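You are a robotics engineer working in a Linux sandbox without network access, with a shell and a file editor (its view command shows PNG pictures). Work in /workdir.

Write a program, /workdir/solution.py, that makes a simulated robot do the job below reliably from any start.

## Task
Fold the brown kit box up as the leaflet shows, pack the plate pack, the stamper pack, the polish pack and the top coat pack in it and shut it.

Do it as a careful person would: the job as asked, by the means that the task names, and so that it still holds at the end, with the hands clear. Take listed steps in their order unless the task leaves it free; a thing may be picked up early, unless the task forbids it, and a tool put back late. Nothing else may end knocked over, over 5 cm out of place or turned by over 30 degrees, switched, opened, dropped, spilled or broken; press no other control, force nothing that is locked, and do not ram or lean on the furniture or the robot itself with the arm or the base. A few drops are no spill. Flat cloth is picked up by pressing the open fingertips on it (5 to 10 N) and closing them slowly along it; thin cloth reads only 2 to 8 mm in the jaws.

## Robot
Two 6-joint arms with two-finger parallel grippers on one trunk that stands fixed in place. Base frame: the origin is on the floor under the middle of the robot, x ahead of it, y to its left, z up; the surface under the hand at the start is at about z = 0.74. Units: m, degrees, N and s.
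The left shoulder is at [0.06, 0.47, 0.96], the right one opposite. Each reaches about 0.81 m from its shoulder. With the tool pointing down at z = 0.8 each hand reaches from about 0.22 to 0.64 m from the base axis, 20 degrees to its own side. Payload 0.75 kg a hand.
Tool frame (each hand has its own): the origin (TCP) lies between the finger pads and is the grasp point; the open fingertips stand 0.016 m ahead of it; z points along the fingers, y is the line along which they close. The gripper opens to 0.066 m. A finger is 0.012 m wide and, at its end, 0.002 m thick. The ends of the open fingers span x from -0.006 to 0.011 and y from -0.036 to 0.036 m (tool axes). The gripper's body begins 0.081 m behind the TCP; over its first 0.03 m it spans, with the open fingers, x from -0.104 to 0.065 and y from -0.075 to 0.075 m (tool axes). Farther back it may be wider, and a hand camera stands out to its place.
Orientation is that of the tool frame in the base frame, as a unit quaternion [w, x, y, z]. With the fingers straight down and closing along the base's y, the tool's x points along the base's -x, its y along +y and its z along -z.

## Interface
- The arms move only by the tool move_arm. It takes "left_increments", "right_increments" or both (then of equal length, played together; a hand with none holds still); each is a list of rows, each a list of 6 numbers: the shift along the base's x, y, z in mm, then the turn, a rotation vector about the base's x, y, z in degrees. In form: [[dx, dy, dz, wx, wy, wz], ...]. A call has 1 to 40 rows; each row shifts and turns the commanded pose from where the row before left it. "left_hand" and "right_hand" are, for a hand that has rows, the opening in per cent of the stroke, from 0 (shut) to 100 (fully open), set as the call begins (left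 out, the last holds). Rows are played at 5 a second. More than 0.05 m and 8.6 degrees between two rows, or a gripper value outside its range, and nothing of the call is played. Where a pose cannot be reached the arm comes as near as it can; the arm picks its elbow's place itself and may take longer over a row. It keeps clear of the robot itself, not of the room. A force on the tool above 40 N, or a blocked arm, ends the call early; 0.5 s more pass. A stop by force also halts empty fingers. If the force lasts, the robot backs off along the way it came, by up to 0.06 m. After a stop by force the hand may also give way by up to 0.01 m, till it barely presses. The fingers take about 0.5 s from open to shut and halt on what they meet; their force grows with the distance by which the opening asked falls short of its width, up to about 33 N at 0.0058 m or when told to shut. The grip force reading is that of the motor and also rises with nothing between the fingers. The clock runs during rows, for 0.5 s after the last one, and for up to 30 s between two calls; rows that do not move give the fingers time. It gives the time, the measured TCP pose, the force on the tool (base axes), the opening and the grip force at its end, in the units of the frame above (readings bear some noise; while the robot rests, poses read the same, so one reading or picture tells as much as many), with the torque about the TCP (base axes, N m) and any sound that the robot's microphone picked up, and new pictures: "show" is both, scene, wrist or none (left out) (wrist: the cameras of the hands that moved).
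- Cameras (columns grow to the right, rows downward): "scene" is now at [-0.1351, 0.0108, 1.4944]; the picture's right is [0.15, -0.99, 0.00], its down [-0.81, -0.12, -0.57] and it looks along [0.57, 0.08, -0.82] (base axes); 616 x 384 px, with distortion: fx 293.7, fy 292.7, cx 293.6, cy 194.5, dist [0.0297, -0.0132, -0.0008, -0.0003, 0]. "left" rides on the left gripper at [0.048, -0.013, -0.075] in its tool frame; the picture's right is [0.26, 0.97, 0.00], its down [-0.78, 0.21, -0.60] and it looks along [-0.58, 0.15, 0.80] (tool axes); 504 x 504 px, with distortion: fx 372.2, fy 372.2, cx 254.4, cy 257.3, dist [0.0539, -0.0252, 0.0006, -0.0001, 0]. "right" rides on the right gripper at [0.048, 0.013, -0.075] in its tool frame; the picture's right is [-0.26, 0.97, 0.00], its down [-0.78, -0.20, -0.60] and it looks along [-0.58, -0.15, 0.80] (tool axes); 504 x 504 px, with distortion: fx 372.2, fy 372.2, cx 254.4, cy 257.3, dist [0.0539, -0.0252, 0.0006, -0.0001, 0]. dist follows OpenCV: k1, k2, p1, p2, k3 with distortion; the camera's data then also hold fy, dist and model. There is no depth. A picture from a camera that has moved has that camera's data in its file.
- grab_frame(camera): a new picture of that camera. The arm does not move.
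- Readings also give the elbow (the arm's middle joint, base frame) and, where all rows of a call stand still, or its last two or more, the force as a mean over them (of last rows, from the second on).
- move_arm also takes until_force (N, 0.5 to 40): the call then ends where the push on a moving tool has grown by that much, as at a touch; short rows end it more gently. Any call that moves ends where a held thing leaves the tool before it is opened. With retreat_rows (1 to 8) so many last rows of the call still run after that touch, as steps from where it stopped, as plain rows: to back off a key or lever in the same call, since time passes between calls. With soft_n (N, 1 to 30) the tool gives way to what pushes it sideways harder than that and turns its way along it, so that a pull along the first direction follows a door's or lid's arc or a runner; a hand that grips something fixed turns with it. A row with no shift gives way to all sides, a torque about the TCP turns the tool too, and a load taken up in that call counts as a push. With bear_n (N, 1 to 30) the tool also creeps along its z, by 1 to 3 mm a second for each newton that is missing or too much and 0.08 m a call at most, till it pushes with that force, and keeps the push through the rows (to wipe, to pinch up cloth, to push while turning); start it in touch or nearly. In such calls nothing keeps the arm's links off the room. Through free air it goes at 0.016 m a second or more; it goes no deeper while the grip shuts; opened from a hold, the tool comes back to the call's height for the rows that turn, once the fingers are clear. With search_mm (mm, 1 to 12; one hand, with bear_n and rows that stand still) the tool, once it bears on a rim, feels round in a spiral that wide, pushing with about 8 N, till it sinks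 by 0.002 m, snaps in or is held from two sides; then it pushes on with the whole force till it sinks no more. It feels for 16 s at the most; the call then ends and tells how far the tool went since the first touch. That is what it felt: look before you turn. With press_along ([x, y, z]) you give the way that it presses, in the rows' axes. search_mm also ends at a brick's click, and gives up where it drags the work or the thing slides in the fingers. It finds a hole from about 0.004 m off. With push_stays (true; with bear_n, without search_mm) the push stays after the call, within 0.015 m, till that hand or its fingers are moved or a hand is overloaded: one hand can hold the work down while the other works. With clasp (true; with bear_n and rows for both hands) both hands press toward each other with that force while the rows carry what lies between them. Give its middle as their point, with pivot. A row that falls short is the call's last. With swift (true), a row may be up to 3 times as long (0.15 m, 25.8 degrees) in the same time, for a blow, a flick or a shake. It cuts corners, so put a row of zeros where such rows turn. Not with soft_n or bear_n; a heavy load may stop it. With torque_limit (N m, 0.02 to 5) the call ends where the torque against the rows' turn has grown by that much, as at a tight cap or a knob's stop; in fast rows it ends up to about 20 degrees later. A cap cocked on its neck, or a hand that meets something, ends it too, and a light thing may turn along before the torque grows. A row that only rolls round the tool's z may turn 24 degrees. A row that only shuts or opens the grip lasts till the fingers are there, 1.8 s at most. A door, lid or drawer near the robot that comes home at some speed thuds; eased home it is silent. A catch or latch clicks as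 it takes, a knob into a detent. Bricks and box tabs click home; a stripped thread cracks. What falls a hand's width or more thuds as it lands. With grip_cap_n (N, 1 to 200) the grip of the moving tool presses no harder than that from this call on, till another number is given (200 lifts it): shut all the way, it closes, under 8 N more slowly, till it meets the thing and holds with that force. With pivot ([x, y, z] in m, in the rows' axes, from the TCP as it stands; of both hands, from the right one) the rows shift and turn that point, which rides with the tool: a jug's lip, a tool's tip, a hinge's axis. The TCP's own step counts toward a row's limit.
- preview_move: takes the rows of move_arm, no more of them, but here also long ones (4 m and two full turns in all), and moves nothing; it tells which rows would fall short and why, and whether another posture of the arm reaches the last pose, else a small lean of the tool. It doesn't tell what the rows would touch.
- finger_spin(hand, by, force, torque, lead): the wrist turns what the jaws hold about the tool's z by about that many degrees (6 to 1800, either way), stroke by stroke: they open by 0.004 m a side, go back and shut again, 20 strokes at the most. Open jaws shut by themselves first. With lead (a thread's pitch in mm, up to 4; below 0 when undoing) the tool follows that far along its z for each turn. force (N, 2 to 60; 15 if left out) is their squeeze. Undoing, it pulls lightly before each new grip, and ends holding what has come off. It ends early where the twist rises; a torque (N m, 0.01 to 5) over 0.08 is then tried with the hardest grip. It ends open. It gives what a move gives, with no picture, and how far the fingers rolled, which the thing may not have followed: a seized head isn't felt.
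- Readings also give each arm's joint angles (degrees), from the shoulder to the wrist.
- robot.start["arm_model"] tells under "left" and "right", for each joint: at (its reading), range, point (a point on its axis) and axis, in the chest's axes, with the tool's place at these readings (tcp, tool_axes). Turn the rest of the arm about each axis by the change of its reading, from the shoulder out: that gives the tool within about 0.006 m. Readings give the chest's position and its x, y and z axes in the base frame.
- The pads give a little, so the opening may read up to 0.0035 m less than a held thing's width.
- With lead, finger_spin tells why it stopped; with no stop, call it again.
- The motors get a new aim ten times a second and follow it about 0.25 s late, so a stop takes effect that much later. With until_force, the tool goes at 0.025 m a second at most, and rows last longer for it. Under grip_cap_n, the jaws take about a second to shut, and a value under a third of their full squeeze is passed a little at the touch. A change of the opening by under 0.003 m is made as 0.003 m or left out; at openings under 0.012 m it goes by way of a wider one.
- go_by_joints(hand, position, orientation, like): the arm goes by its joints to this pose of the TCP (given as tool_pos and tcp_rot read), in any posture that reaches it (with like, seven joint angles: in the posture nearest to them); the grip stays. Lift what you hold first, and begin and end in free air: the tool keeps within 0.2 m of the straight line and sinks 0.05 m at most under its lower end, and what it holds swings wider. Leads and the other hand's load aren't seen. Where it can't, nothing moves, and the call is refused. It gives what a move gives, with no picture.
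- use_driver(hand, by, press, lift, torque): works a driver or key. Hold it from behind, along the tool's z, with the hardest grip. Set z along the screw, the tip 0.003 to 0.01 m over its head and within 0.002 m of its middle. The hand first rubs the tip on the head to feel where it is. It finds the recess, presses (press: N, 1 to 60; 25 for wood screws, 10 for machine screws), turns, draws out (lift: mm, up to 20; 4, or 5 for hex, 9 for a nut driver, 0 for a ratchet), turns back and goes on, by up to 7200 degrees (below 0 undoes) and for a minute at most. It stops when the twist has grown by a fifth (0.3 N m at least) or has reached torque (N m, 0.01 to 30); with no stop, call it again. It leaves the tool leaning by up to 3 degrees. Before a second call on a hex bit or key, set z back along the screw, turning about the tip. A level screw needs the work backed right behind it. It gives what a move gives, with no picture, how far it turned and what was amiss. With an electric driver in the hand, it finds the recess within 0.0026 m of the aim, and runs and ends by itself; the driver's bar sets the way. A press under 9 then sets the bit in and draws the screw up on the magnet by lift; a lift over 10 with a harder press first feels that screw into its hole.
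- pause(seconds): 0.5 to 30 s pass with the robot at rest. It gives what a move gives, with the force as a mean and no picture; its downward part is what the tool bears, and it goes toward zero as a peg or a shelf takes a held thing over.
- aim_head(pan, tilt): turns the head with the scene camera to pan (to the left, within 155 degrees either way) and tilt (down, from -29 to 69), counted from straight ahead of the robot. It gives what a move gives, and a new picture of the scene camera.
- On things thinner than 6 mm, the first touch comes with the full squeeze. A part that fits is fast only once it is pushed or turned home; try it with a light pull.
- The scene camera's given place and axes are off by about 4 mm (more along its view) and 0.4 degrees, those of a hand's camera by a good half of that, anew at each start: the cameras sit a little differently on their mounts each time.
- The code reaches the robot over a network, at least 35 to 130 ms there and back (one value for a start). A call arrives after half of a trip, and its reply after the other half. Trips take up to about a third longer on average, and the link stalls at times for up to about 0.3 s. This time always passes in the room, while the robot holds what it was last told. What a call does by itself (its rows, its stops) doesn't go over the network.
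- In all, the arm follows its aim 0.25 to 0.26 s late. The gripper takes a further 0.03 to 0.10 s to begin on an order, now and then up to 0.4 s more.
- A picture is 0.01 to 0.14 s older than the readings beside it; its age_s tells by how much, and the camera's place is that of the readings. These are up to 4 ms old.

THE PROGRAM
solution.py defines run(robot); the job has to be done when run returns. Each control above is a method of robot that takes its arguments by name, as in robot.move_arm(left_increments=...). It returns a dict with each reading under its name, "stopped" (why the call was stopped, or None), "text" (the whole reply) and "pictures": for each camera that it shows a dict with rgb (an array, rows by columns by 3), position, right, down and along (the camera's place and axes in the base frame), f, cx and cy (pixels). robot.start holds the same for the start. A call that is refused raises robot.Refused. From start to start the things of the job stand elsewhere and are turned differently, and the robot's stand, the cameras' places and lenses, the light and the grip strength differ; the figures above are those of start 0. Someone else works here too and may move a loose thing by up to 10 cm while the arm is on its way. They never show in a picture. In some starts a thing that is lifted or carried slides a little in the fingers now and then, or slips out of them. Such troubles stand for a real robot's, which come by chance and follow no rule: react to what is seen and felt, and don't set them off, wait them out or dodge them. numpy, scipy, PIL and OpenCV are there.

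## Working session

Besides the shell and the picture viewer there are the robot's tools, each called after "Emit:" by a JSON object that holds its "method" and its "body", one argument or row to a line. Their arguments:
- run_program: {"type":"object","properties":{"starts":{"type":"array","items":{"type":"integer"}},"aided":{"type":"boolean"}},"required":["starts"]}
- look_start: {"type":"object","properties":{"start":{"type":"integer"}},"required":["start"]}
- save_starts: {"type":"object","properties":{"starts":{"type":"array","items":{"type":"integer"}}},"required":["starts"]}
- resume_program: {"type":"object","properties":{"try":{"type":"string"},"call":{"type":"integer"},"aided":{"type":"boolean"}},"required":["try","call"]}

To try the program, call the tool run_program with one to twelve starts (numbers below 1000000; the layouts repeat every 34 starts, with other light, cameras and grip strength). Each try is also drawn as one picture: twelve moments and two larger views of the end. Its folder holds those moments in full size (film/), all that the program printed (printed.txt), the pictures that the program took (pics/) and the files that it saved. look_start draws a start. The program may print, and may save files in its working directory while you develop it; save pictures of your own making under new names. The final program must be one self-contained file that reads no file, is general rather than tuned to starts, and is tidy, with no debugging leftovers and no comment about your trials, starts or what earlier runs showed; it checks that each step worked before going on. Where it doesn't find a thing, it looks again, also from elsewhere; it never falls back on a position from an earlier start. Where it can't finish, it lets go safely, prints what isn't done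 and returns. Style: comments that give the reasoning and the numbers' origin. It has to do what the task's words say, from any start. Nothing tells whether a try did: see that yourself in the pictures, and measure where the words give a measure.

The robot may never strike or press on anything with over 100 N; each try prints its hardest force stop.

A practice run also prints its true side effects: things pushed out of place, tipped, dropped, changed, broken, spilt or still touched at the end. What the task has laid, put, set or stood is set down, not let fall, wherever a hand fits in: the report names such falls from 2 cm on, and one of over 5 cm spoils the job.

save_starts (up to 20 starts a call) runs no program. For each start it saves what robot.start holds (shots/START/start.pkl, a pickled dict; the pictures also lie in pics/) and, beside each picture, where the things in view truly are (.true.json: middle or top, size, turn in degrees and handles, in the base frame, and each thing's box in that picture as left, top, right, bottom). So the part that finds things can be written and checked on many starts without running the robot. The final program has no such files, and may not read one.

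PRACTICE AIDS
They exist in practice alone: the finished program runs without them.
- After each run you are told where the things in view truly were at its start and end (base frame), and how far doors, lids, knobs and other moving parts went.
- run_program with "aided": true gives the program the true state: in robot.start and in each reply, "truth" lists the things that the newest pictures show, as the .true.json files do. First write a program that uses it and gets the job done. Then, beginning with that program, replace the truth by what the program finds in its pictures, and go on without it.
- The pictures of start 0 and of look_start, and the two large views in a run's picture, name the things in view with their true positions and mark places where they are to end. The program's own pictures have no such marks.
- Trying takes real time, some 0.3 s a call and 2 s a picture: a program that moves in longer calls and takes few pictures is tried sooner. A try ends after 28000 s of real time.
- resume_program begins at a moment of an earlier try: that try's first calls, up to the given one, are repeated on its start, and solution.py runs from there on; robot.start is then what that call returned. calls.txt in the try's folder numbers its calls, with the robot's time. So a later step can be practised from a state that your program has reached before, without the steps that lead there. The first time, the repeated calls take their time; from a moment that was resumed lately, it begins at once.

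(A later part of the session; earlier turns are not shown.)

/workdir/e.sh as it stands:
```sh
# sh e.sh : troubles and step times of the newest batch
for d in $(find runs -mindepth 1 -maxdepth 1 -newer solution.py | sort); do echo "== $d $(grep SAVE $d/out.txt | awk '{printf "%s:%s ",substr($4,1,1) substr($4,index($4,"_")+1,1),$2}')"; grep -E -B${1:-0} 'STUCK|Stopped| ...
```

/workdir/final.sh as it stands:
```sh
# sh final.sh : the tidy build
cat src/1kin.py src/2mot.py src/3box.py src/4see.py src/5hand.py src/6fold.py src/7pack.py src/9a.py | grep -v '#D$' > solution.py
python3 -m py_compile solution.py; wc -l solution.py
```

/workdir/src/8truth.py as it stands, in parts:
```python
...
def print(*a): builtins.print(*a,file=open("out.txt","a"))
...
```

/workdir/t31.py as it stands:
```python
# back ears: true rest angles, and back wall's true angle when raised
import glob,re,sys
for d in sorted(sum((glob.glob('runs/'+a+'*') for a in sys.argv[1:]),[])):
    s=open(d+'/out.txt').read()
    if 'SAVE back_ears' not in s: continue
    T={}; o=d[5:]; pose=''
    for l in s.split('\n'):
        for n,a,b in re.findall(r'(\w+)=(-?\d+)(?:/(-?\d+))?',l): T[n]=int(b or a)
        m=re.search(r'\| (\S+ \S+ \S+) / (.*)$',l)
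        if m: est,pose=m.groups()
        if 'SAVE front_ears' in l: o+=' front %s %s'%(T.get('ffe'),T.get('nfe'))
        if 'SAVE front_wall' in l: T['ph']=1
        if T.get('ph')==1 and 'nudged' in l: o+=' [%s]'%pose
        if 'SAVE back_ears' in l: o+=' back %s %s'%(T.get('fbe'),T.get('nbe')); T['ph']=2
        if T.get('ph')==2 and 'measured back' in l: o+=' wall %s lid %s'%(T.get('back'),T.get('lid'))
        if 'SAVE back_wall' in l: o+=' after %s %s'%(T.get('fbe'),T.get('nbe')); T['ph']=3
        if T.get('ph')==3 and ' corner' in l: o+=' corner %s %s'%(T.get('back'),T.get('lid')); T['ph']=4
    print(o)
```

Emit:
{"method": "run_program", "body": {
  "starts": [183,184,187,192,193,194,195,196,197,198,199,200],
  "aided": true
}}

```text
start 183: the program ran to its end; ended at 1775 s after 1360 calls; force stops 0; side effects: none; picture: runs/083_start183/film.png
truly, at the start (base frame, m): brown kit box middle [0.441, 0.152, 0.741], turned 151.0 degrees; plate pack middle [0.551, -0.351, 0.749], turned -120.0 degrees; brown kit box inside top [0.44, 0.151, 0.742], turned 151.0 degrees; stamper pack middle [0.432, -0.364, 0.753], turned -16.0 degrees; polish pack middle [0.359, 0.55, 0.753], turned 123.0 degrees; top coat pack middle [0.563, 0.448, 0.753], turned 144.0 degrees; brown kit box right front ear middle [0.397, 0.314, 0.741], turned to -0.0 degrees (shut 90.0, open 0.0); brown kit box inner wall middle [0.526, 0.307, 0.741], turned to -0.0 degrees (shut 90.0, open 0.0); brown kit box wall top middle [0.513, 0.282, 0.741], turned to -0.0 degrees (shut 90.0, open 0.0); brown kit box front wall middle [0.499, 0.257, 0.741], turned to -0.0 degrees (shut 90.0, open 0.0); brown kit box lid middle [0.326, -0.056, 0.741], turned to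 -0.0 degrees (shut 90.0, open 0.0); brown kit box right side middle [0.338, 0.208, 0.741], turned to 0.0 degrees (shut 90.0, open 0.0); brown kit box left lid wing middle [0.419, -0.112, 0.741], turned to 0.0 degrees (shut 90.0, open 0.0); brown kit box back wall middle [0.382, 0.046, 0.741], turned to -0.0 degrees (shut 90.0, open 0.0); brown kit box right lid wing middle [0.229, -0.008, 0.741], turned to 0.0 degrees (shut 90.0, open 0.0); brown kit box lid flap middle [0.271, -0.155, 0.741], turned to 0.0 degrees (shut 90.0, open 0.0)
truly, at the end (base frame, m): brown kit box middle [0.355, 0.008, 0.741], turned -179.0 degrees; stamper pack middle [0.309, 0.051, 0.755], turned 91.0 degrees; polish pack middle [0.401, 0.047, 0.755], turned 90.0 degrees; top coat pack middle [0.355, 0.046, 0.755], turned 90.0 degrees
truly, parts that move: brown kit box right front ear turns from 90 (shut) to 0 (open) degrees: -0 at the start, -36.6 to 153.2 on the way, 89.6 at the end; brown kit box inner wall turns from 90 (shut) to 0 (open) degrees: -0 at the start, -0 to 106.1 on the way, 90.8 at the end; brown kit box wall top turns from 90 (shut) to 0 (open) degrees: -0 at the start, -0.4 to 103 on the way, 88.4 at the end; brown kit box front wall turns from 90 (shut) to 0 (open) degrees: -0 at the start, -0 to 90.5 on the way, 89.5 at the end; brown kit box lid turns from 90 (shut) to 0 (open) degrees: -0 at the start, -3.1 to 92.1 on the way, 92.1 at the end; brown kit box right side turns from 90 (shut) to 0 (open) degrees: 0 at the start, 0 to 151.9 on the way, 91.3 at the end; brown kit box left lid wing turns from 90 (shut) to 0 (open) degrees: 0 at the start, 0 to 159.6 on the way, 94.4 at the end; brown kit box back wall turns from 90 (shut) to 0 (open) degrees: -0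 at the start, -3.5 to 90.8 on the way, 88.6 at the end

start 184: the program ran to its end; ended at 1773 s after 1336 calls; force stops 0; side effects: none; picture: runs/083_start184/film.png
truly, at the start (base frame, m): brown kit box middle [0.462, 0.004, 0.741], turned 165.0 degrees; plate pack middle [0.538, -0.447, 0.749], turned 25.0 degrees; brown kit box inside top [0.462, 0.003, 0.742], turned 165.0 degrees; stamper pack middle [0.681, -0.359, 0.753], turned 118.0 degrees; polish pack middle [0.456, 0.306, 0.753], turned -178.0 degrees; top coat pack middle [0.439, 0.413, 0.753], turned 157.0 degrees; brown kit box lid middle [0.399, -0.225, 0.741], turned to 0.0 degrees (shut 90.0, open 0.0); brown kit box right lid wing middle [0.294, -0.2, 0.741], turned to 0.0 degrees (shut 90.0, open 0.0); brown kit box back wall middle [0.43, -0.112, 0.741], turned to -0.0 degrees (shut 90.0, open 0.0); brown kit box right back ear middle [0.318, -0.08, 0.741], turned to 0.0 degrees (shut 90.0, open 0.0); brown kit box lid flap middle [0.369, -0.334, 0.741], turned to 0.0 degrees (shut 90.0, open 0.0); brown kit box left lid wing middle [0.503, -0.257, 0.741], turned to 0.0 degrees (shut 90.0, open 0.0); brown kit box right front ear middle [0.382, 0.152, 0.741], turned to -0.0 degrees (shut 90.0, open 0.0); brown kit box right side middle [0.349, 0.035, 0.741], turned to 0.0 degrees (shut 90.0, open 0.0); brown kit box left back ear middle [0.543, -0.142, 0.741], turned to 0.0 degrees (shut 90.0, open 0.0); brown kit box front wall middle [0.494, 0.121, 0.741], turned to -0.0 degrees (shut 90.0, open 0.0)
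truly, at the end (base frame, m): brown kit box middle [0.385, 0.016, 0.741], turned -175.0 degrees; plate pack middle [0.393, -0.022, 0.751], turned 4.0 degrees; brown kit box inside top [0.385, 0.014, 0.742], turned -175.0 degrees; stamper pack middle [0.334, 0.053, 0.755], turned -84.0 degrees; polish pack middle [0.426, 0.058, 0.755], turned 94.0 degrees; top coat pack middle [0.38, 0.058, 0.755], turned 94.0 degrees
truly, parts that move: brown kit box lid turns from 90 (shut) to 0 (open) degrees: 0 at the start, -2.1 to 93.5 on the way, 93.5 at the end; brown kit box right lid wing turns from 90 (shut) to 0 (open) degrees: 0 at the start, 0 to 161.3 on the way, 96.2 at the end; brown kit box back wall turns from 90 (shut) to 0 (open) degrees: -0 at the start, -3.4 to 90.9 on the way, 87.8 at the end; brown kit box right back ear turns from 90 (shut) to 0 (open) degrees: 0 at the start, -27.7 to 156.9 on the way, 89.6 at the end; brown kit box lid flap turns from 90 (shut) to 0 (open) degrees: 0 at the start, -40.5 to 119.1 on the way, 119.1 at the end; brown kit box left lid wing turns from 90 (shut) to 0 (open) degrees: 0 at the start, 0 to 162.6 on the way, 96.3 at the end; brown kit box right front ear turns from 90 (shut) to 0 (open) degrees: -0 at the start, -27.7 to 151.2 on the way, 89.6 at the end; brown kit box right side turns from 90 (shut) to 0 (open) degrees: 0 at the start, -11 to 149.4 on the way, 90.2 at the end

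start 187: the program ran to its end; ended at 1606 s after 1213 calls; force stops 0; side effects: none; picture: runs/083_start187/film.png
truly, at the start (base frame, m): brown kit box middle [0.437, 0.179, 0.741], turned 141.0 degrees; plate pack middle [0.392, -0.47, 0.749], turned -60.0 degrees; brown kit box inside top [0.436, 0.178, 0.742], turned 141.0 degrees; stamper pack middle [0.358, -0.344, 0.753], turned -67.0 degrees; polish pack middle [0.364, 0.441, 0.753], turned -143.0 degrees; top coat pack middle [0.514, 0.476, 0.753], turned 100.0 degrees; brown kit box right side middle [0.346, 0.253, 0.741], turned to 0.0 degrees (shut 90.0, open 0.0); brown kit box right front ear middle [0.423, 0.347, 0.741], turned to -0.0 degrees (shut 90.0, open 0.0); brown kit box lid flap middle [0.215, -0.093, 0.741], turned to 0.0 degrees (shut 90.0, open 0.0); brown kit box front wall middle [0.513, 0.273, 0.741], turned to -0.0 degrees (shut 90.0, open 0.0); brown kit box right back ear middle [0.271, 0.16, 0.741], turned to 0.0 degrees (shut 90.0, open 0.0); brown kit box lid middle [0.287, -0.005, 0.741], turned to 0.0 degrees (shut 90.0, open 0.0); brown kit box left lid wing middle [0.368, -0.076, 0.741], turned to 0.0 degrees (shut 90.0, open 0.0); brown kit box back wall middle [0.361, 0.086, 0.741], turned to -0.0 degrees (shut 90.0, open 0.0); brown kit box wall top middle [0.531, 0.295, 0.741], turned to -0.0 degrees (shut 90.0, open 0.0); brown kit box inner wall middle [0.549, 0.317, 0.741], turned to -0.0 degrees (shut 90.0, open 0.0)
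truly, at the end (base frame, m): brown kit box middle [0.361, 0.015, 0.741], turned -179.0 degrees; stamper pack middle [0.314, 0.055, 0.755], turned -88.0 degrees; polish pack middle [0.403, 0.053, 0.755], turned 91.0 degrees; top coat pack middle [0.356, 0.052, 0.755], turned 92.0 degrees
truly, parts that move: brown kit box right side turns from 90 (shut) to 0 (open) degrees: 0 at the start, 0 to 148.4 on the way, 91.2 at the end; brown kit box right front ear turns from 90 (shut) to 0 (open) degrees: -0 at the start, -26.4 to 152.5 on the way, 89.6 at the end; brown kit box lid flap turns from 90 (shut) to 0 (open) degrees: 0 at the start, -43.5 to 123.4 on the way, 123.4 at the end; brown kit box front wall turns from 90 (shut) to 0 (open) degrees: -0 at the start, -0 to 90.5 on the way, 89.5 at the end; brown kit box right back ear turns from 90 (shut) to 0 (open) degrees: 0 at the start, -26.4 to 153.1 on the way, 89.6 at the end; brown kit box lid turns from 90 (shut) to 0 (open) degrees: 0 at the start, 0 to 91.9 on the way, 91.9 at the end; brown kit box left lid wing turns from 90 (shut) to 0 (open) degrees: 0 at the start, 0 to 159.3 on the way, 94.9 at the end; brown kit box back wall turns from 90 (shut) to 0 (open) degrees: -0 at the start, -2.1 to 90.8 on the way, 88.2 at the end

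start 192: the program ran to its end; ended at 1829 s after 1367 calls; force stops 0; side effects: none; picture: runs/083_start192/film.png
truly, at the start (base frame, m): brown kit box middle [0.425, -0.06, 0.741], turned 151.0 degrees; plate pack middle [0.365, -0.5, 0.749], turned -156.0 degrees; brown kit box inside top [0.424, -0.061, 0.742], turned 151.0 degrees; stamper pack middle [0.599, -0.454, 0.753], turned -65.0 degrees; polish pack middle [0.419, 0.319, 0.753], turned -55.0 degrees; top coat pack middle [0.328, 0.411, 0.753], turned -3.0 degrees; brown kit box back wall middle [0.367, -0.166, 0.741], turned to -0.0 degrees (shut 90.0, open 0.0); brown kit box lid middle [0.311, -0.269, 0.741], turned to -0.0 degrees (shut 90.0, open 0.0); brown kit box left back ear middle [0.47, -0.221, 0.741], turned to 0.0 degrees (shut 90.0, open 0.0); brown kit box right front ear middle [0.381, 0.103, 0.741], turned to -0.0 degrees (shut 90.0, open 0.0); brown kit box left lid wing middle [0.404, -0.324, 0.741], turned to 0.0 degrees (shut 90.0, open 0.0); brown kit box right side middle [0.322, -0.004, 0.741], turned to 0.0 degrees (shut 90.0, open 0.0); brown kit box right back ear middle [0.265, -0.109, 0.741], turned to 0.0 degrees (shut 90.0, open 0.0); brown kit box right lid wing middle [0.214, -0.22, 0.741], turned to 0.0 degrees (shut 90.0, open 0.0); brown kit box front wall middle [0.483, 0.046, 0.741], turned to -0.0 degrees (shut 90.0, open 0.0); brown kit box wall top middle [0.496, 0.071, 0.741], turned to -0.0 degrees (shut 90.0, open 0.0)
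truly, at the end (base frame, m): brown kit box middle [0.353, 0.012, 0.741], turned -180.0 degrees; stamper pack middle [0.304, 0.048, 0.755], turned 91.0 degrees; polish pack middle [0.398, 0.047, 0.755], turned -89.0 degrees; top coat pack middle [0.351, 0.051, 0.755], turned -90.0 degrees
truly, parts that move: brown kit box back wall turns from 90 (shut) to 0 (open) degrees: -0 at the start, -0.2 to 90.6 on the way, 87.8 at the end; brown kit box lid turns from 90 (shut) to 0 (open) degrees: -0 at the start, -2.4 to 93.5 on the way, 93.5 at the end; brown kit box left back ear turns from 90 (shut) to 0 (open) degrees: 0 at the start, -27.7 to 159.2 on the way, 89.5 at the end; brown kit box right front ear turns from 90 (shut) to 0 (open) degrees: -0 at the start, -26.6 to 150.3 on the way, 89.6 at the end; brown kit box left lid wing turns from 90 (shut) to 0 (open) degrees: 0 at the start, 0 to 155.6 on the way, 92 at the end; brown kit box right side turns from 90 (shut) to 0 (open) degrees: 0 at the start, 0 to 148.4 on the way, 90.4 at the end; brown kit box right back ear turns from 90 (shut) to 0 (open) degrees: 0 at the start, -26.5 to 156.9 on the way, 89.5 at the end; brown kit box right lid wing turns from 90 (shut) to 0 (open) degrees: 0 at the start, 0 to 153.3 on the way, 91 at the end

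start 193: the program ran to its end; ended at 1918 s after 1394 calls; force stops 0; side effects: none; picture: runs/083_start193/film.png
truly, at the start (base frame, m): brown kit box middle [0.409, 0.01, 0.741], turned 162.0 degrees; plate pack middle [0.378, -0.379, 0.75], turned -121.0 degrees; brown kit box inside top [0.408, 0.008, 0.742], turned 162.0 degrees; stamper pack middle [0.558, -0.293, 0.753], turned -75.0 degrees; polish pack middle [0.342, 0.399, 0.753], turned 54.0 degrees; top coat pack middle [0.504, 0.335, 0.753], turned -125.0 degrees; brown kit box right front ear middle [0.335, 0.161, 0.741], turned to -0.0 degrees (shut 90.0, open 0.0); brown kit box right back ear middle [0.261, -0.069, 0.741], turned to 0.0 degrees (shut 90.0, open 0.0); brown kit box right lid wing middle [0.232, -0.187, 0.741], turned to 0.0 degrees (shut 90.0, open 0.0); brown kit box back wall middle [0.372, -0.105, 0.741], turned to -0.0 degrees (shut 90.0, open 0.0); brown kit box lid middle [0.336, -0.217, 0.741], turned to -0.0 degrees (shut 90.0, open 0.0); brown kit box right side middle [0.297, 0.045, 0.741], turned to -0.0 degrees (shut 90.0, open 0.0); brown kit box front wall middle [0.446, 0.125, 0.741], turned to -0.0 degrees (shut 90.0, open 0.0); brown kit box wall top middle [0.454, 0.152, 0.741], turned to -0.0 degrees (shut 90.0, open 0.0); brown kit box inner wall middle [0.463, 0.178, 0.741], turned to -0.0 degrees (shut 90.0, open 0.0); brown kit box lid flap middle [0.301, -0.324, 0.741], turned to -0.0 degrees (shut 90.0, open 0.0)
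truly, at the end (base frame, m): brown kit box middle [0.353, 0.01, 0.741], turned -180.0 degrees; stamper pack middle [0.309, 0.049, 0.755], turned -90.0 degrees; polish pack middle [0.4, 0.051, 0.755], turned -90.0 degrees; top coat pack middle [0.352, 0.051, 0.755], turned 90.0 degrees
truly, parts that move: brown kit box right front ear turns from 90 (shut) to 0 (open) degrees: -0 at the start, -27.7 to 149.4 on the way, 89.6 at the end; brown kit box right back ear turns from 90 (shut) to 0 (open) degrees: 0 at the start, -27.7 to 158.3 on the way, 89.6 at the end; brown kit box right lid wing turns from 90 (shut) to 0 (open) degrees: 0 at the start, 0 to 160.1 on the way, 95.5 at the end; brown kit box back wall turns from 90 (shut) to 0 (open) degrees: -0 at the start, -2.5 to 90.8 on the way, 88.1 at the end; brown kit box lid turns from 90 (shut) to 0 (open) degrees: -0 at the start, -2.2 to 93.4 on the way, 93.4 at the end; brown kit box right side turns from 90 (shut) to 0 (open) degrees: -0 at the start, -0 to 150 on the way, 91.3 at the end; brown kit box front wall turns from 90 (shut) to 0 (open) degrees: -0 at the start, -0 to 90.5 on the way, 89.5 at the end; brown kit box wall top turns from 90 (shut) to 0 (open) degrees: -0 at the start, -0 to 101 on the way, 89.2 at the end

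start 194: the program ran to its end; ended at 1649 s after 1253 calls; force stops 0; side effects: none; picture: runs/083_start194/film.png
truly, at the start (base frame, m): brown kit box middle [0.446, 0.152, 0.741], turned 174.0 degrees; plate pack middle [0.383, -0.376, 0.749], turned -108.0 degrees; brown kit box inside top [0.446, 0.151, 0.742], turned 174.0 degrees; stamper pack middle [0.55, -0.259, 0.753], turned 94.0 degrees; polish pack middle [0.333, 0.336, 0.754], turned -109.0 degrees; top coat pack middle [0.502, 0.405, 0.753], turned -18.0 degrees; brown kit box right lid wing middle [0.313, -0.077, 0.741], turned to 0.0 degrees (shut 90.0, open 0.0); brown kit box lid middle [0.421, -0.085, 0.741], turned to 0.0 degrees (shut 90.0, open 0.0); brown kit box lid flap middle [0.41, -0.197, 0.741], turned to 0.0 degrees (shut 90.0, open 0.0); brown kit box right back ear middle [0.317, 0.044, 0.741], turned to 0.0 degrees (shut 90.0, open 0.0); brown kit box back wall middle [0.434, 0.032, 0.741], turned to -0.0 degrees (shut 90.0, open 0.0); brown kit box left lid wing middle [0.529, -0.1, 0.741], turned to 0.0 degrees (shut 90.0, open 0.0); brown kit box right front ear middle [0.342, 0.285, 0.741], turned to -0.0 degrees (shut 90.0, open 0.0); brown kit box right side middle [0.329, 0.164, 0.741], turned to -0.0 degrees (shut 90.0, open 0.0); brown kit box front wall middle [0.458, 0.272, 0.741], turned to -0.0 degrees (shut 90.0, open 0.0); brown kit box wall top middle [0.461, 0.3, 0.741], turned to 0.0 degrees (shut 90.0, open 0.0)
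truly, at the end (base frame, m): brown kit box middle [0.351, 0.011, 0.741], turned -180.0 degrees; stamper pack middle [0.304, 0.044, 0.755], turned 91.0 degrees; polish pack middle [0.395, 0.047, 0.755], turned -90.0 degrees; top coat pack middle [0.349, 0.049, 0.755], turned -90.0 degrees
truly, parts that move: brown kit box right lid wing turns from 90 (shut) to 0 (open) degrees: 0 at the start, 0 to 158.7 on the way, 94.2 at the end; brown kit box lid turns from 90 (shut) to 0 (open) degrees: 0 at the start, -3 to 93 on the way, 93 at the end; brown kit box lid flap turns from 90 (shut) to 0 (open) degrees: 0 at the start, -41.4 to 118 on the way, 114 at the end; brown kit box right back ear turns from 90 (shut) to 0 (open) degrees: 0 at the start, -27.7 to 158.3 on the way, 89.6 at the end; brown kit box back wall turns from 90 (shut) to 0 (open) degrees: -0 at the start, -3.6 to 90.5 on the way, 87.8 at the end; brown kit box left lid wing turns from 90 (shut) to 0 (open) degrees: 0 at the start, 0 to 157.6 on the way, 93.1 at the end; brown kit box right front ear turns from 90 (shut) to 0 (open) degrees: -0 at the start, -27.7 to 148.5 on the way, 89.6 at the end; brown kit box right side turns from 90 (shut) to 0 (open) degrees: -0 at the start, -0 to 149.9 on the way, 91.3 at the end

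start 195: the program ran to its end; ended at 1943 s after 1461 calls; force stops 0; side effects: none; picture: runs/083_start195/film.png
truly, at the start (base frame, m): brown kit box middle [0.443, -0.032, 0.741], turned -20.0 degrees; plate pack middle [0.415, -0.41, 0.749], turned -152.0 degrees; brown kit box inside top [0.443, -0.031, 0.742], turned -20.0 degrees; stamper pack middle [0.582, -0.423, 0.753], turned -100.0 degrees; polish pack middle [0.318, 0.347, 0.753], turned -50.0 degrees; top coat pack middle [0.424, 0.435, 0.753], turned -32.0 degrees; brown kit box left back ear middle [0.373, 0.12, 0.741], turned to 0.0 degrees (shut 90.0, open 0.0); brown kit box inner wall middle [0.384, -0.199, 0.741], turned to -0.0 degrees (shut 90.0, open 0.0); brown kit box wall top middle [0.393, -0.173, 0.741], turned to -0.0 degrees (shut 90.0, open 0.0); brown kit box front wall middle [0.403, -0.146, 0.741], turned to -0.0 degrees (shut 90.0, open 0.0); brown kit box left side middle [0.333, 0.007, 0.741], turned to 0.0 degrees (shut 90.0, open 0.0); brown kit box right front ear middle [0.512, -0.186, 0.741], turned to -0.0 degrees (shut 90.0, open 0.0); brown kit box back wall middle [0.483, 0.081, 0.741], turned to -0.0 degrees (shut 90.0, open 0.0); brown kit box left lid wing middle [0.422, 0.232, 0.741], turned to 0.0 degrees (shut 90.0, open 0.0); brown kit box left front ear middle [0.292, -0.108, 0.741], turned to -0.0 degrees (shut 90.0, open 0.0); brown kit box lid middle [0.522, 0.192, 0.741], turned to 0.0 degrees (shut 90.0, open 0.0)
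truly, at the end (base frame, m): brown kit box middle [0.353, -0.017, 0.741], turned 1.0 degrees; plate pack middle [0.354, -0.052, 0.751], turned -179.0 degrees; brown kit box inside top [0.353, -0.016, 0.742], turned 1.0 degrees; stamper pack middle [0.306, 0.025, 0.755], turned -89.0 degrees; polish pack middle [0.397, 0.021, 0.755], turned -89.0 degrees; top coat pack middle [0.35, 0.026, 0.755], turned -89.0 degrees
truly, parts that move: brown kit box left back ear turns from 90 (shut) to 0 (open) degrees: 0 at the start, -23.4 to 156.9 on the way, 89.6 at the end; brown kit box inner wall turns from 90 (shut) to 0 (open) degrees: -0 at the start, -0 to 106 on the way, 90 at the end; brown kit box wall top turns from 90 (shut) to 0 (open) degrees: -0 at the start, -0.1 to 102.8 on the way, 89.2 at the end; brown kit box front wall turns from 90 (shut) to 0 (open) degrees: -0 at the start, -0 to 90.5 on the way, 89.5 at the end; brown kit box left side turns from 90 (shut) to 0 (open) degrees: 0 at the start, 0 to 147.5 on the way, 91.2 at the end; brown kit box right front ear turns from 90 (shut) to 0 (open) degrees: -0 at the start, -28.2 to 152.1 on the way, 89.6 at the end; brown kit box back wall turns from 90 (shut) to 0 (open) degrees: -0 at the start, -3.5 to 90.8 on the way, 87.8 at the end; brown kit box left lid wing turns from 90 (shut) to 0 (open) degrees: 0 at the start, 0 to 156.7 on the way, 92.9 at the end

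start 196: the program ran to its end; ended at 1859 s after 1388 calls; force stops 0; side effects: none; picture: runs/083_start196/film.png
truly, at the start (base frame, m): brown kit box middle [0.44, 0.059, 0.741], turned 158.0 degrees; plate pack middle [0.36, -0.386, 0.749], turned -161.0 degrees; brown kit box inside top [0.44, 0.058, 0.742], turned 158.0 degrees; stamper pack middle [0.541, -0.259, 0.753], turned 23.0 degrees; polish pack middle [0.355, 0.374, 0.753], turned -93.0 degrees; top coat pack middle [0.527, 0.414, 0.753], turned 90.0 degrees; brown kit box right front ear middle [0.377, 0.215, 0.741], turned to -0.0 degrees (shut 90.0, open 0.0); brown kit box right side middle [0.332, 0.102, 0.741], turned to 0.0 degrees (shut 90.0, open 0.0); brown kit box front wall middle [0.485, 0.171, 0.741], turned to -0.0 degrees (shut 90.0, open 0.0); brown kit box wall top middle [0.496, 0.197, 0.741], turned to -0.0 degrees (shut 90.0, open 0.0); brown kit box inner wall middle [0.506, 0.223, 0.741], turned to -0.0 degrees (shut 90.0, open 0.0); brown kit box lid middle [0.352, -0.162, 0.741], turned to 0.0 degrees (shut 90.0, open 0.0); brown kit box right lid wing middle [0.25, -0.125, 0.741], turned to 0.0 degrees (shut 90.0, open 0.0); brown kit box back wall middle [0.395, -0.053, 0.741], turned to -0.0 degrees (shut 90.0, open 0.0); brown kit box right back ear middle [0.287, -0.009, 0.741], turned to 0.0 degrees (shut 90.0, open 0.0); brown kit box lid flap middle [0.31, -0.267, 0.741], turned to 0.0 degrees (shut 90.0, open 0.0)
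truly, at the end (base frame, m): brown kit box middle [0.352, 0.022, 0.741], turned -179.0 degrees; plate pack middle [0.351, -0.018, 0.751], turned -179.0 degrees; brown kit box inside top [0.352, 0.02, 0.742], turned -179.0 degrees; stamper pack middle [0.303, 0.059, 0.755], turned 91.0 degrees; polish pack middle [0.397, 0.058, 0.755], turned -89.0 degrees; top coat pack middle [0.35, 0.058, 0.755], turned 90.0 degrees
truly, parts that move: brown kit box right front ear turns from 90 (shut) to 0 (open) degrees: -0 at the start, -26.6 to 149.6 on the way, 89.6 at the end; brown kit box right side turns from 90 (shut) to 0 (open) degrees: 0 at the start, 0 to 148.5 on the way, 90.5 at the end; brown kit box front wall turns from 90 (shut) to 0 (open) degrees: -0 at the start, -0 to 90.6 on the way, 89.5 at the end; brown kit box wall top turns from 90 (shut) to 0 (open) degrees: -0 at the start, -0.1 to 101.7 on the way, 92.8 at the end; brown kit box inner wall turns from 90 (shut) to 0 (open) degrees: -0 at the start, -0 to 105.9 on the way, 86.4 at the end; brown kit box lid turns from 90 (shut) to 0 (open) degrees: 0 at the start, -2.2 to 94.1 on the way, 94.1 at the end; brown kit box right lid wing turns from 90 (shut) to 0 (open) degrees: 0 at the start, 0 to 159.7 on the way, 95.1 at the end; brown kit box back wall turns from 90 (shut) to 0 (open) degrees: -0 at the start, -3.6 to 90.9 on the way, 87.8 at the end

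start 197: the program ran to its end; ended at 1797 s after 1334 calls; force stops 0; side effects: none; picture: runs/083_start197/film.png
truly, at the start (base frame, m): brown kit box middle [0.419, -0.076, 0.741], turned 18.0 degrees; plate pack middle [0.388, -0.429, 0.749], turned 0.0 degrees; brown kit box inside top [0.419, -0.075, 0.742], turned 18.0 degrees; stamper pack middle [0.31, -0.332, 0.753], turned -95.0 degrees; polish pack middle [0.429, 0.353, 0.753], turned 62.0 degrees; top coat pack middle [0.625, 0.379, 0.753], turned 61.0 degrees; brown kit box lid middle [0.346, 0.15, 0.741], turned to -0.0 degrees (shut 90.0, open 0.0); brown kit box back wall middle [0.382, 0.039, 0.741], turned to -0.0 degrees (shut 90.0, open 0.0); brown kit box left lid wing middle [0.241, 0.12, 0.741], turned to 0.0 degrees (shut 90.0, open 0.0); brown kit box left back ear middle [0.271, 0.002, 0.741], turned to 0.0 degrees (shut 90.0, open 0.0); brown kit box left front ear middle [0.346, -0.228, 0.741], turned to -0.0 degrees (shut 90.0, open 0.0); brown kit box right lid wing middle [0.447, 0.187, 0.741], turned to 0.0 degrees (shut 90.0, open 0.0); brown kit box lid flap middle [0.311, 0.257, 0.741], turned to 0.0 degrees (shut 90.0, open 0.0); brown kit box right back ear middle [0.493, 0.074, 0.741], turned to 0.0 degrees (shut 90.0, open 0.0); brown kit box front wall middle [0.457, -0.191, 0.741], turned to -0.0 degrees (shut 90.0, open 0.0); brown kit box wall top middle [0.466, -0.218, 0.741], turned to -0.0 degrees (shut 90.0, open 0.0)
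truly, at the end (base frame, m): brown kit box middle [0.355, -0.015, 0.741], turned -4.0 degrees; plate pack middle [0.355, -0.049, 0.751], turned -5.0 degrees; brown kit box inside top [0.355, -0.014, 0.742], turned -4.0 degrees; stamper pack middle [0.313, 0.031, 0.755], turned -94.0 degrees; polish pack middle [0.404, 0.025, 0.755], turned -95.0 degrees; top coat pack middle [0.358, 0.028, 0.755], turned -95.0 degrees
truly, parts that move: brown kit box lid turns from 90 (shut) to 0 (open) degrees: -0 at the start, -0.1 to 93.4 on the way, 93.4 at the end; brown kit box back wall turns from 90 (shut) to 0 (open) degrees: -0 at the start, -3.6 to 90.9 on the way, 87.8 at the end; brown kit box left lid wing turns from 90 (shut) to 0 (open) degrees: 0 at the start, 0 to 159.8 on the way, 95.2 at the end; brown kit box left back ear turns from 90 (shut) to 0 (open) degrees: 0 at the start, -27.7 to 157.9 on the way, 89.6 at the end; brown kit box left front ear turns from 90 (shut) to 0 (open) degrees: -0 at the start, -27.7 to 151.8 on the way, 89.6 at the end; brown kit box right lid wing turns from 90 (shut) to 0 (open) degrees: 0 at the start, 0 to 162.7 on the way, 96.4 at the end; brown kit box lid flap turns from 90 (shut) to 0 (open) degrees: 0 at the start, -42.2 to 116 on the way, 116 at the end; brown kit box right back ear turns from 90 (shut) to 0 (open) degrees: 0 at the start, -25.8 to 155.5 on the way, 89.5 at the end

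start 198: the program ran to its end; ended at 1627 s after 1227 calls; force stops 0; side effects: none; picture: runs/083_start198/film.png
truly, at the start (base frame, m): brown kit box middle [0.422, 0.161, 0.741], turned 167.0 degrees; plate pack middle [0.351, -0.296, 0.749], turned 122.0 degrees; brown kit box inside top [0.422, 0.159, 0.742], turned 167.0 degrees; stamper pack middle [0.467, -0.311, 0.753], turned 175.0 degrees; polish pack middle [0.33, 0.329, 0.755], turned 113.0 degrees; top coat pack middle [0.48, 0.482, 0.753], turned -55.0 degrees; brown kit box inner wall middle [0.463, 0.333, 0.741], turned to 0.0 degrees (shut 90.0, open 0.0); brown kit box wall top middle [0.456, 0.306, 0.741], turned to 0.0 degrees (shut 90.0, open 0.0); brown kit box front wall middle [0.45, 0.278, 0.741], turned to 0.0 degrees (shut 90.0, open 0.0); brown kit box right front ear middle [0.336, 0.306, 0.741], turned to -0.0 degrees (shut 90.0, open 0.0); brown kit box left front ear middle [0.564, 0.252, 0.741], turned to -0.0 degrees (shut 90.0, open 0.0); brown kit box right lid wing middle [0.26, -0.049, 0.741], turned to 0.0 degrees (shut 90.0, open 0.0); brown kit box lid middle [0.367, -0.071, 0.741], turned to 0.0 degrees (shut 90.0, open 0.0); brown kit box lid flap middle [0.34, -0.18, 0.741], turned to 0.0 degrees (shut 90.0, open 0.0); brown kit box right back ear middle [0.28, 0.071, 0.741], turned to 0.0 degrees (shut 90.0, open 0.0); brown kit box right side middle [0.308, 0.188, 0.741], turned to -0.0 degrees (shut 90.0, open 0.0)
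truly, at the end (base frame, m): brown kit box middle [0.356, 0.004, 0.741], turned -179.0 degrees; stamper pack middle [0.309, 0.04, 0.755], turned -89.0 degrees; polish pack middle [0.399, 0.041, 0.755], turned 92.0 degrees; top coat pack middle [0.352, 0.04, 0.755], turned -89.0 degrees
truly, parts that move: brown kit box inner wall turns from 90 (shut) to 0 (open) degrees: 0 at the start, 0 to 106.5 on the way, 89.1 at the end; brown kit box wall top turns from 90 (shut) to 0 (open) degrees: 0 at the start, -0.2 to 99.6 on the way, 90.2 at the end; brown kit box front wall turns from 90 (shut) to 0 (open) degrees: 0 at the start, 0 to 90.6 on the way, 89.5 at the end; brown kit box right front ear turns from 90 (shut) to 0 (open) degrees: -0 at the start, -27.7 to 150.6 on the way, 89.6 at the end; brown kit box left front ear turns from 90 (shut) to 0 (open) degrees: -0 at the start, -28.5 to 151.3 on the way, 89.6 at the end; brown kit box right lid wing turns from 90 (shut) to 0 (open) degrees: 0 at the start, 0 to 161.6 on the way, 95.7 at the end; brown kit box lid turns from 90 (shut) to 0 (open) degrees: 0 at the start, 0 to 92.8 on the way, 92.8 at the end; brown kit box lid flap turns from 90 (shut) to 0 (open) degrees: 0 at the start, -42.4 to 121.7 on the way, 121.7 at the end

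start 199: the program ran to its end; ended at 1787 s after 1380 calls; force stops 0; side effects: none; picture: runs/083_start199/film.png
truly, at the start (base frame, m): brown kit box middle [0.475, 0.041, 0.741], turned -12.0 degrees; plate pack middle [0.417, -0.502, 0.749], turned -98.0 degrees; brown kit box inside top [0.475, 0.042, 0.742], turned -12.0 degrees; stamper pack middle [0.386, -0.238, 0.753], turned -158.0 degrees; polish pack middle [0.374, 0.435, 0.753], turned 65.0 degrees; top coat pack middle [0.625, 0.443, 0.753], turned -15.0 degrees; brown kit box left back ear middle [0.385, 0.182, 0.741], turned to 0.0 degrees (shut 90.0, open 0.0); brown kit box left front ear middle [0.335, -0.054, 0.741], turned to -0.0 degrees (shut 90.0, open 0.0); brown kit box inner wall middle [0.438, -0.133, 0.741], turned to -0.0 degrees (shut 90.0, open 0.0); brown kit box wall top middle [0.444, -0.105, 0.741], turned to -0.0 degrees (shut 90.0, open 0.0); brown kit box left lid wing middle [0.418, 0.299, 0.741], turned to 0.0 degrees (shut 90.0, open 0.0); brown kit box left side middle [0.36, 0.065, 0.741], turned to 0.0 degrees (shut 90.0, open 0.0); brown kit box back wall middle [0.499, 0.159, 0.741], turned to -0.0 degrees (shut 90.0, open 0.0); brown kit box front wall middle [0.45, -0.077, 0.741], turned to -0.0 degrees (shut 90.0, open 0.0); brown kit box lid middle [0.523, 0.273, 0.741], turned to 0.0 degrees (shut 90.0, open 0.0); brown kit box right back ear middle [0.613, 0.134, 0.741], turned to 0.0 degrees (shut 90.0, open 0.0)
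truly, at the end (base frame, m): brown kit box middle [0.371, -0.011, 0.741], turned -3.0 degrees; plate pack middle [0.37, -0.045, 0.751], turned 177.0 degrees; brown kit box inside top [0.371, -0.01, 0.742], turned -3.0 degrees; stamper pack middle [0.322, 0.036, 0.755], turned -93.0 degrees; polish pack middle [0.42, 0.029, 0.755], turned -93.0 degrees; top coat pack middle [0.369, 0.031, 0.755], turned -93.0 degrees
truly, parts that move: brown kit box left back ear turns from 90 (shut) to 0 (open) degrees: 0 at the start, -27.7 to 152.3 on the way, 89.5 at the end; brown kit box left front ear turns from 90 (shut) to 0 (open) degrees: -0 at the start, -27.7 to 149.5 on the way, 89.6 at the end; brown kit box inner wall turns from 90 (shut) to 0 (open) degrees: -0 at the start, -0 to 106.2 on the way, 85.7 at the end; brown kit box wall top turns from 90 (shut) to 0 (open) degrees: -0 at the start, -0.2 to 99.9 on the way, 93.5 at the end; brown kit box left lid wing turns from 90 (shut) to 0 (open) degrees: 0 at the start, 0 to 159 on the way, 94.9 at the end; brown kit box left side turns from 90 (shut) to 0 (open) degrees: 0 at the start, 0 to 149.9 on the way, 89.5 at the end; brown kit box back wall turns from 90 (shut) to 0 (open) degrees: -0 at the start, -3.6 to 90.6 on the way, 87.8 at the end; brown kit box front wall turns from 90 (shut) to 0 (open) degrees: -0 at the start, -0 to 90.5 on the way, 89.5 at the end

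start 200: the program ran to its end; ended at 1731 s after 1252 calls; force stops 0; side effects: none; picture: runs/083_start200/film.png
truly, at the start (base frame, m): brown kit box middle [0.403, 0.006, 0.741], turned 164.0 degrees; plate pack middle [0.349, -0.373, 0.751], turned 122.0 degrees; brown kit box inside top [0.403, 0.005, 0.742], turned 164.0 degrees; stamper pack middle [0.492, -0.416, 0.753], turned -76.0 degrees; polish pack middle [0.362, 0.322, 0.753], turned -83.0 degrees; top coat pack middle [0.532, 0.484, 0.753], turned -93.0 degrees; brown kit box right front ear middle [0.324, 0.155, 0.741], turned to -0.0 degrees (shut 90.0, open 0.0); brown kit box back wall middle [0.371, -0.11, 0.741], turned to 0.0 degrees (shut 90.0, open 0.0); brown kit box wall top middle [0.444, 0.15, 0.741], turned to -0.0 degrees (shut 90.0, open 0.0); brown kit box inner wall middle [0.451, 0.177, 0.741], turned to -0.0 degrees (shut 90.0, open 0.0); brown kit box front wall middle [0.436, 0.123, 0.741], turned to -0.0 degrees (shut 90.0, open 0.0); brown kit box left back ear middle [0.483, -0.141, 0.741], turned to 0.0 degrees (shut 90.0, open 0.0); brown kit box lid middle [0.339, -0.222, 0.741], turned to 0.0 degrees (shut 90.0, open 0.0); brown kit box left lid wing middle [0.442, -0.255, 0.741], turned to 0.0 degrees (shut 90.0, open 0.0); brown kit box right back ear middle [0.258, -0.077, 0.741], turned to 0.0 degrees (shut 90.0, open 0.0); brown kit box right side middle [0.291, 0.038, 0.741], turned to -0.0 degrees (shut 90.0, open 0.0)
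truly, at the end (base frame, m): brown kit box middle [0.351, 0.008, 0.741], turned -179.0 degrees; stamper pack middle [0.303, 0.042, 0.755], turned 91.0 degrees; polish pack middle [0.392, 0.05, 0.755], turned -89.0 degrees; top coat pack middle [0.349, 0.045, 0.755], turned 91.0 degrees
truly, parts that move: brown kit box right front ear turns from 90 (shut) to 0 (open) degrees: -0 at the start, -27.7 to 147.2 on the way, 89.6 at the end; brown kit box back wall turns from 90 (shut) to 0 (open) degrees: 0 at the start, -3.6 to 90.7 on the way, 87.8 at the end; brown kit box wall top turns from 90 (shut) to 0 (open) degrees: -0 at the start, -0 to 99.9 on the way, 88.8 at the end; brown kit box inner wall turns from 90 (shut) to 0 (open) degrees: -0 at the start, -0.1 to 106.9 on the way, 90.4 at the end; brown kit box front wall turns from 90 (shut) to 0 (open) degrees: -0 at the start, -0 to 90.5 on the way, 89.5 at the end; brown kit box left back ear turns from 90 (shut) to 0 (open) degrees: 0 at the start, -22.5 to 158.8 on the way, 89.6 at the end; brown kit box lid turns from 90 (shut) to 0 (open) degrees: 0 at the start, -2.2 to 93.4 on the way, 93.4 at the end; brown kit box left lid wing turns from 90 (shut) to 0 (open) degrees: 0 at the start, 0 to 158.6 on the way, 94.1 at the end
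```

```bash
cd /workdir; sh e.sh | awk '!/^==/{print;next}{print $1,$2}' | grep -v '^--' | cut -c1-150; grep -H WALL runs/083*/out.txt | cut -c10-60; python3 t31.py 083
```

```text
== runs/083_start183
== runs/083_start184
== runs/083_start187
== runs/083_start192
== runs/083_start193
== runs/083_start194
== runs/083_start195
== runs/083_start196
== runs/083_start197
== runs/083_start198
== runs/083_start199
== runs/083_start200
start183/out.txt:537 WALL 87 dv -2.6 z 55.4 55.5  |
start183/out.txt:1300 WALL 83 dv 0.6 z 55.5 53.2 fr
start184/out.txt:593 WALL 78 dv -0.7 z 55.9 55.1  |
start184/out.txt:1277 WALL 82 dv 1.7 z 56.6 54.5 to
start187/out.txt:597 WALL 80 dv -2.7 z 55.8 56.0  |
start187/out.txt:1153 WALL 107 dv 1.6 z 55.7 56.1  
start192/out.txt:637 WALL 79 dv -3.3 z 54.2 52.4 fr
start192/out.txt:1309 WALL 81 dv 1.2 z 55.9 55.4  |
start193/out.txt:617 WALL 70 dv -1.2 z 55.5 54.9 ba
start193/out.txt:1337 WALL 87 dv 1.9 z 55.8 55.4  |
start194/out.txt:596 WALL 81 dv -5.1 z 55.6 55.4  |
start194/out.txt:1194 WALL 108 dv -0.6 z 54.5 53.4 
start195/out.txt:660 WALL 81 dv -0.9 z 55.0 54.7  |
start195/out.txt:1401 WALL 89 dv 2.1 z 55.8 55.5  |
start196/out.txt:673 WALL 81 dv -2.0 z 54.8 55.2  |
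start196/out.txt:1330 WALL 71 dv 2.2 z 56.0 54.9 to
start197/out.txt:603 WALL 87 dv 1.3 z 55.9 55.7  | 
start197/out.txt:1276 WALL 93 dv 1.3 z 56.5 54.5 to
start198/out.txt:601 WALL 77 dv -0.7 z 55.4 55.4  |
start198/out.txt:1171 WALL 85 dv 2.9 z 56.2 56.0 fr
start199/out.txt:693 WALL 77 dv -0.8 z 55.9 54.3 to
start199/out.txt:1319 WALL 75 dv 2.9 z 56.1 54.7  |
start200/out.txt:574 WALL 73 dv -2.2 z 56.2 55.9 ba
start200/out.txt:1194 WALL 88 dv 1.5 z 56.1 54.3  |
083_start183 front 91 91 [400 22 3] [399 22 3] back 93 93 wall 85 lid 12 after 93 93 corner 91 64
083_start184 front 92 90 [396 28 3] [396 28 3] back 94 94 wall 86 lid 10 after 94 94 corner 91 58
083_start187 front 90 91 [396 28 1] [396 28 1] back 94 91 wall 76 lid 24 after 94 91 corner 91 62
083_start192 front 91 89 [402 15 2] [399 15 2] back 95 93 wall 86 lid 11 after 95 93 corner 91 61
083_start193 front 90 89 [401 23 2] [400 22 1] back 94 94 wall 85 lid 11 after 94 94 corner 91 62
083_start194 front 91 88 [394 25 4] [394 26 3] back 93 94 wall 85 lid 12 after 93 94 corner 90 63
083_start195 front 90 89 [399 -25 -4] [396 -25 -3] back 93 94 wall 87 lid 9 after 93 94 corner 91 62
083_start196 front 90 89 [399 19 2] [398 18 2] back 95 94 wall 86 lid 10 after 95 94 corner 91 59
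083_start197 front 92 90 [393 -22 -5] [392 -21 -4] back 92 94 wall 82 lid 16 after 92 94 corner 91 58
083_start198 front 90 90 [405 22 3] [402 23 2] back 95 93 wall 78 lid 20 after 95 93 corner 91 58
083_start199 front 91 89 [395 -23 -3] [396 -24 -4] back 92 91 wall 85 lid 12 after 92 91 corner 91 60
083_start200 front 91 88 [399 28 2] [399 29 2] back 94 94 wall 86 lid 10 after 94 94 corner 91 63
```

```bash
cd /workdir; ls runs/083_start199/film; python3 - <<'E'
import cv2,numpy as np,glob
im=cv2.imread('runs/083_start199/film.png'); print(im.shape)
cv2.imwrite('v/a.png',cv2.resize(im,None,fx=1200/im.shape[1],fy=1200/im.shape[1],interpolation=cv2.INTER_AREA))
E
```

```text
00_0s.png
01_962s.png
02_1390s.png
03_1540s.png
04_1582s.png
05_1631s.png
06_1633s.png
07_1634s.png
08_1686s.png
09_1736s.png
10_1754s.png
11_1787s.png
(1000, 1280, 3)
```

View /workdir/v/a.png

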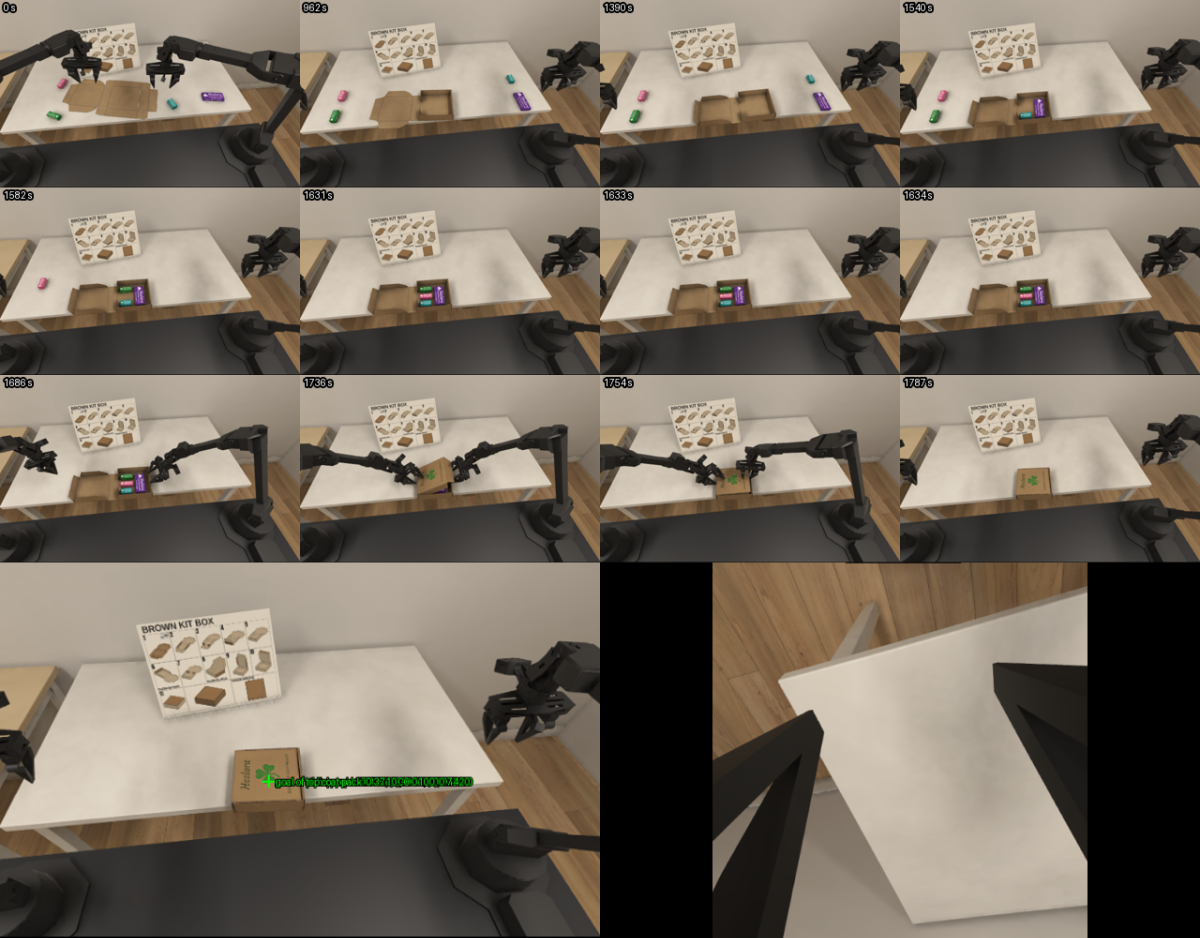

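```bash
cd /workdir; ls; ls src; wc -l src/*; cat final.sh; cat b.sh
```

```text
__pycache__
b.sh
dry.py
e.sh
final.sh
fit1.py
geo.py
lib.py
mont.py
mos.py
o.sh
old
ortho.py
p1.py
p2.py
p3.py
p4.py
p5.py
pics
poses.pkl
reg.py
reg2.py
reg3.py
runs
sh.py
shots
solution.py
src
start0
sub.py
t1.py
t10.py
t11.py
t12.py
t13.py
t14.py
t15.py
t16.py
t17.py
t18.py
t2.py
t20.py
t21.py
t22.py
t23.py
t24.py
t25.py
t26.py
t27.py
t28.py
t29.py
t3.py
t30.py
t31.py
t32.py
t4.py
t5.py
t6.py
t7.py
t8.py
t9.py
top.py
top2.py
tr.py
v
1kin.py
2mot.py
3box.py
4see.py
5hand.py
6fold.py
7pack.py
8truth.py
9a.py
9b.py
9c.py
9d.py
9e.py
9f.py
9g.py
9g0.py
9h.py
e1.py
e2.py
e3.py
e4.py
e5.py
kin0.py
mot0.py
old5hand.py
old6fold.py
old6fold2.py
old7pack.py
old8truth.py
vis0.py
    92 src/1kin.py
   209 src/2mot.py
    79 src/3box.py
   356 src/4see.py
   421 src/5hand.py
   346 src/6fold.py
   303 src/7pack.py
    68 src/8truth.py
    15 src/9a.py
     6 src/9b.py
    21 src/9c.py
    38 src/9d.py
    16 src/9e.py
    15 src/9f.py
    29 src/9g.py
    14 src/9g0.py
    19 src/9h.py
    43 src/e1.py
    46 src/e2.py
    52 src/e3.py
    53 src/e4.py
    21 src/e5.py
    32 src/kin0.py
    85 src/mot0.py
   234 src/old5hand.py
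   170 src/old6fold.py
   264 src/old6fold2.py
    45 src/old7pack.py
    82 src/old8truth.py
    67 src/vis0.py
  3241 total
# sh final.sh : the tidy build
cat src/1kin.py src/2mot.py src/3box.py src/4see.py src/5hand.py src/6fold.py src/7pack.py src/9a.py | grep -v '#D$' > solution.py
python3 -m py_compile solution.py; wc -l solution.py
# sh b.sh main.py [state.pkl]
cat src/1kin.py src/2mot.py src/3box.py src/4see.py src/5hand.py src/6fold.py src/7pack.py src/8truth.py $1 > solution.py
if [ -n "$2" ]; then python3 -c "
import pickle,base64,zlib,sys
b=open('$2','rb').read(); print('BLOB=',base64.b64encode(zlib.compress(b)),file=open('solution.py','a')); print('resume at call',pickle.loads(b)['calls'])"; fi
python3 -m py_compile solution.py
```

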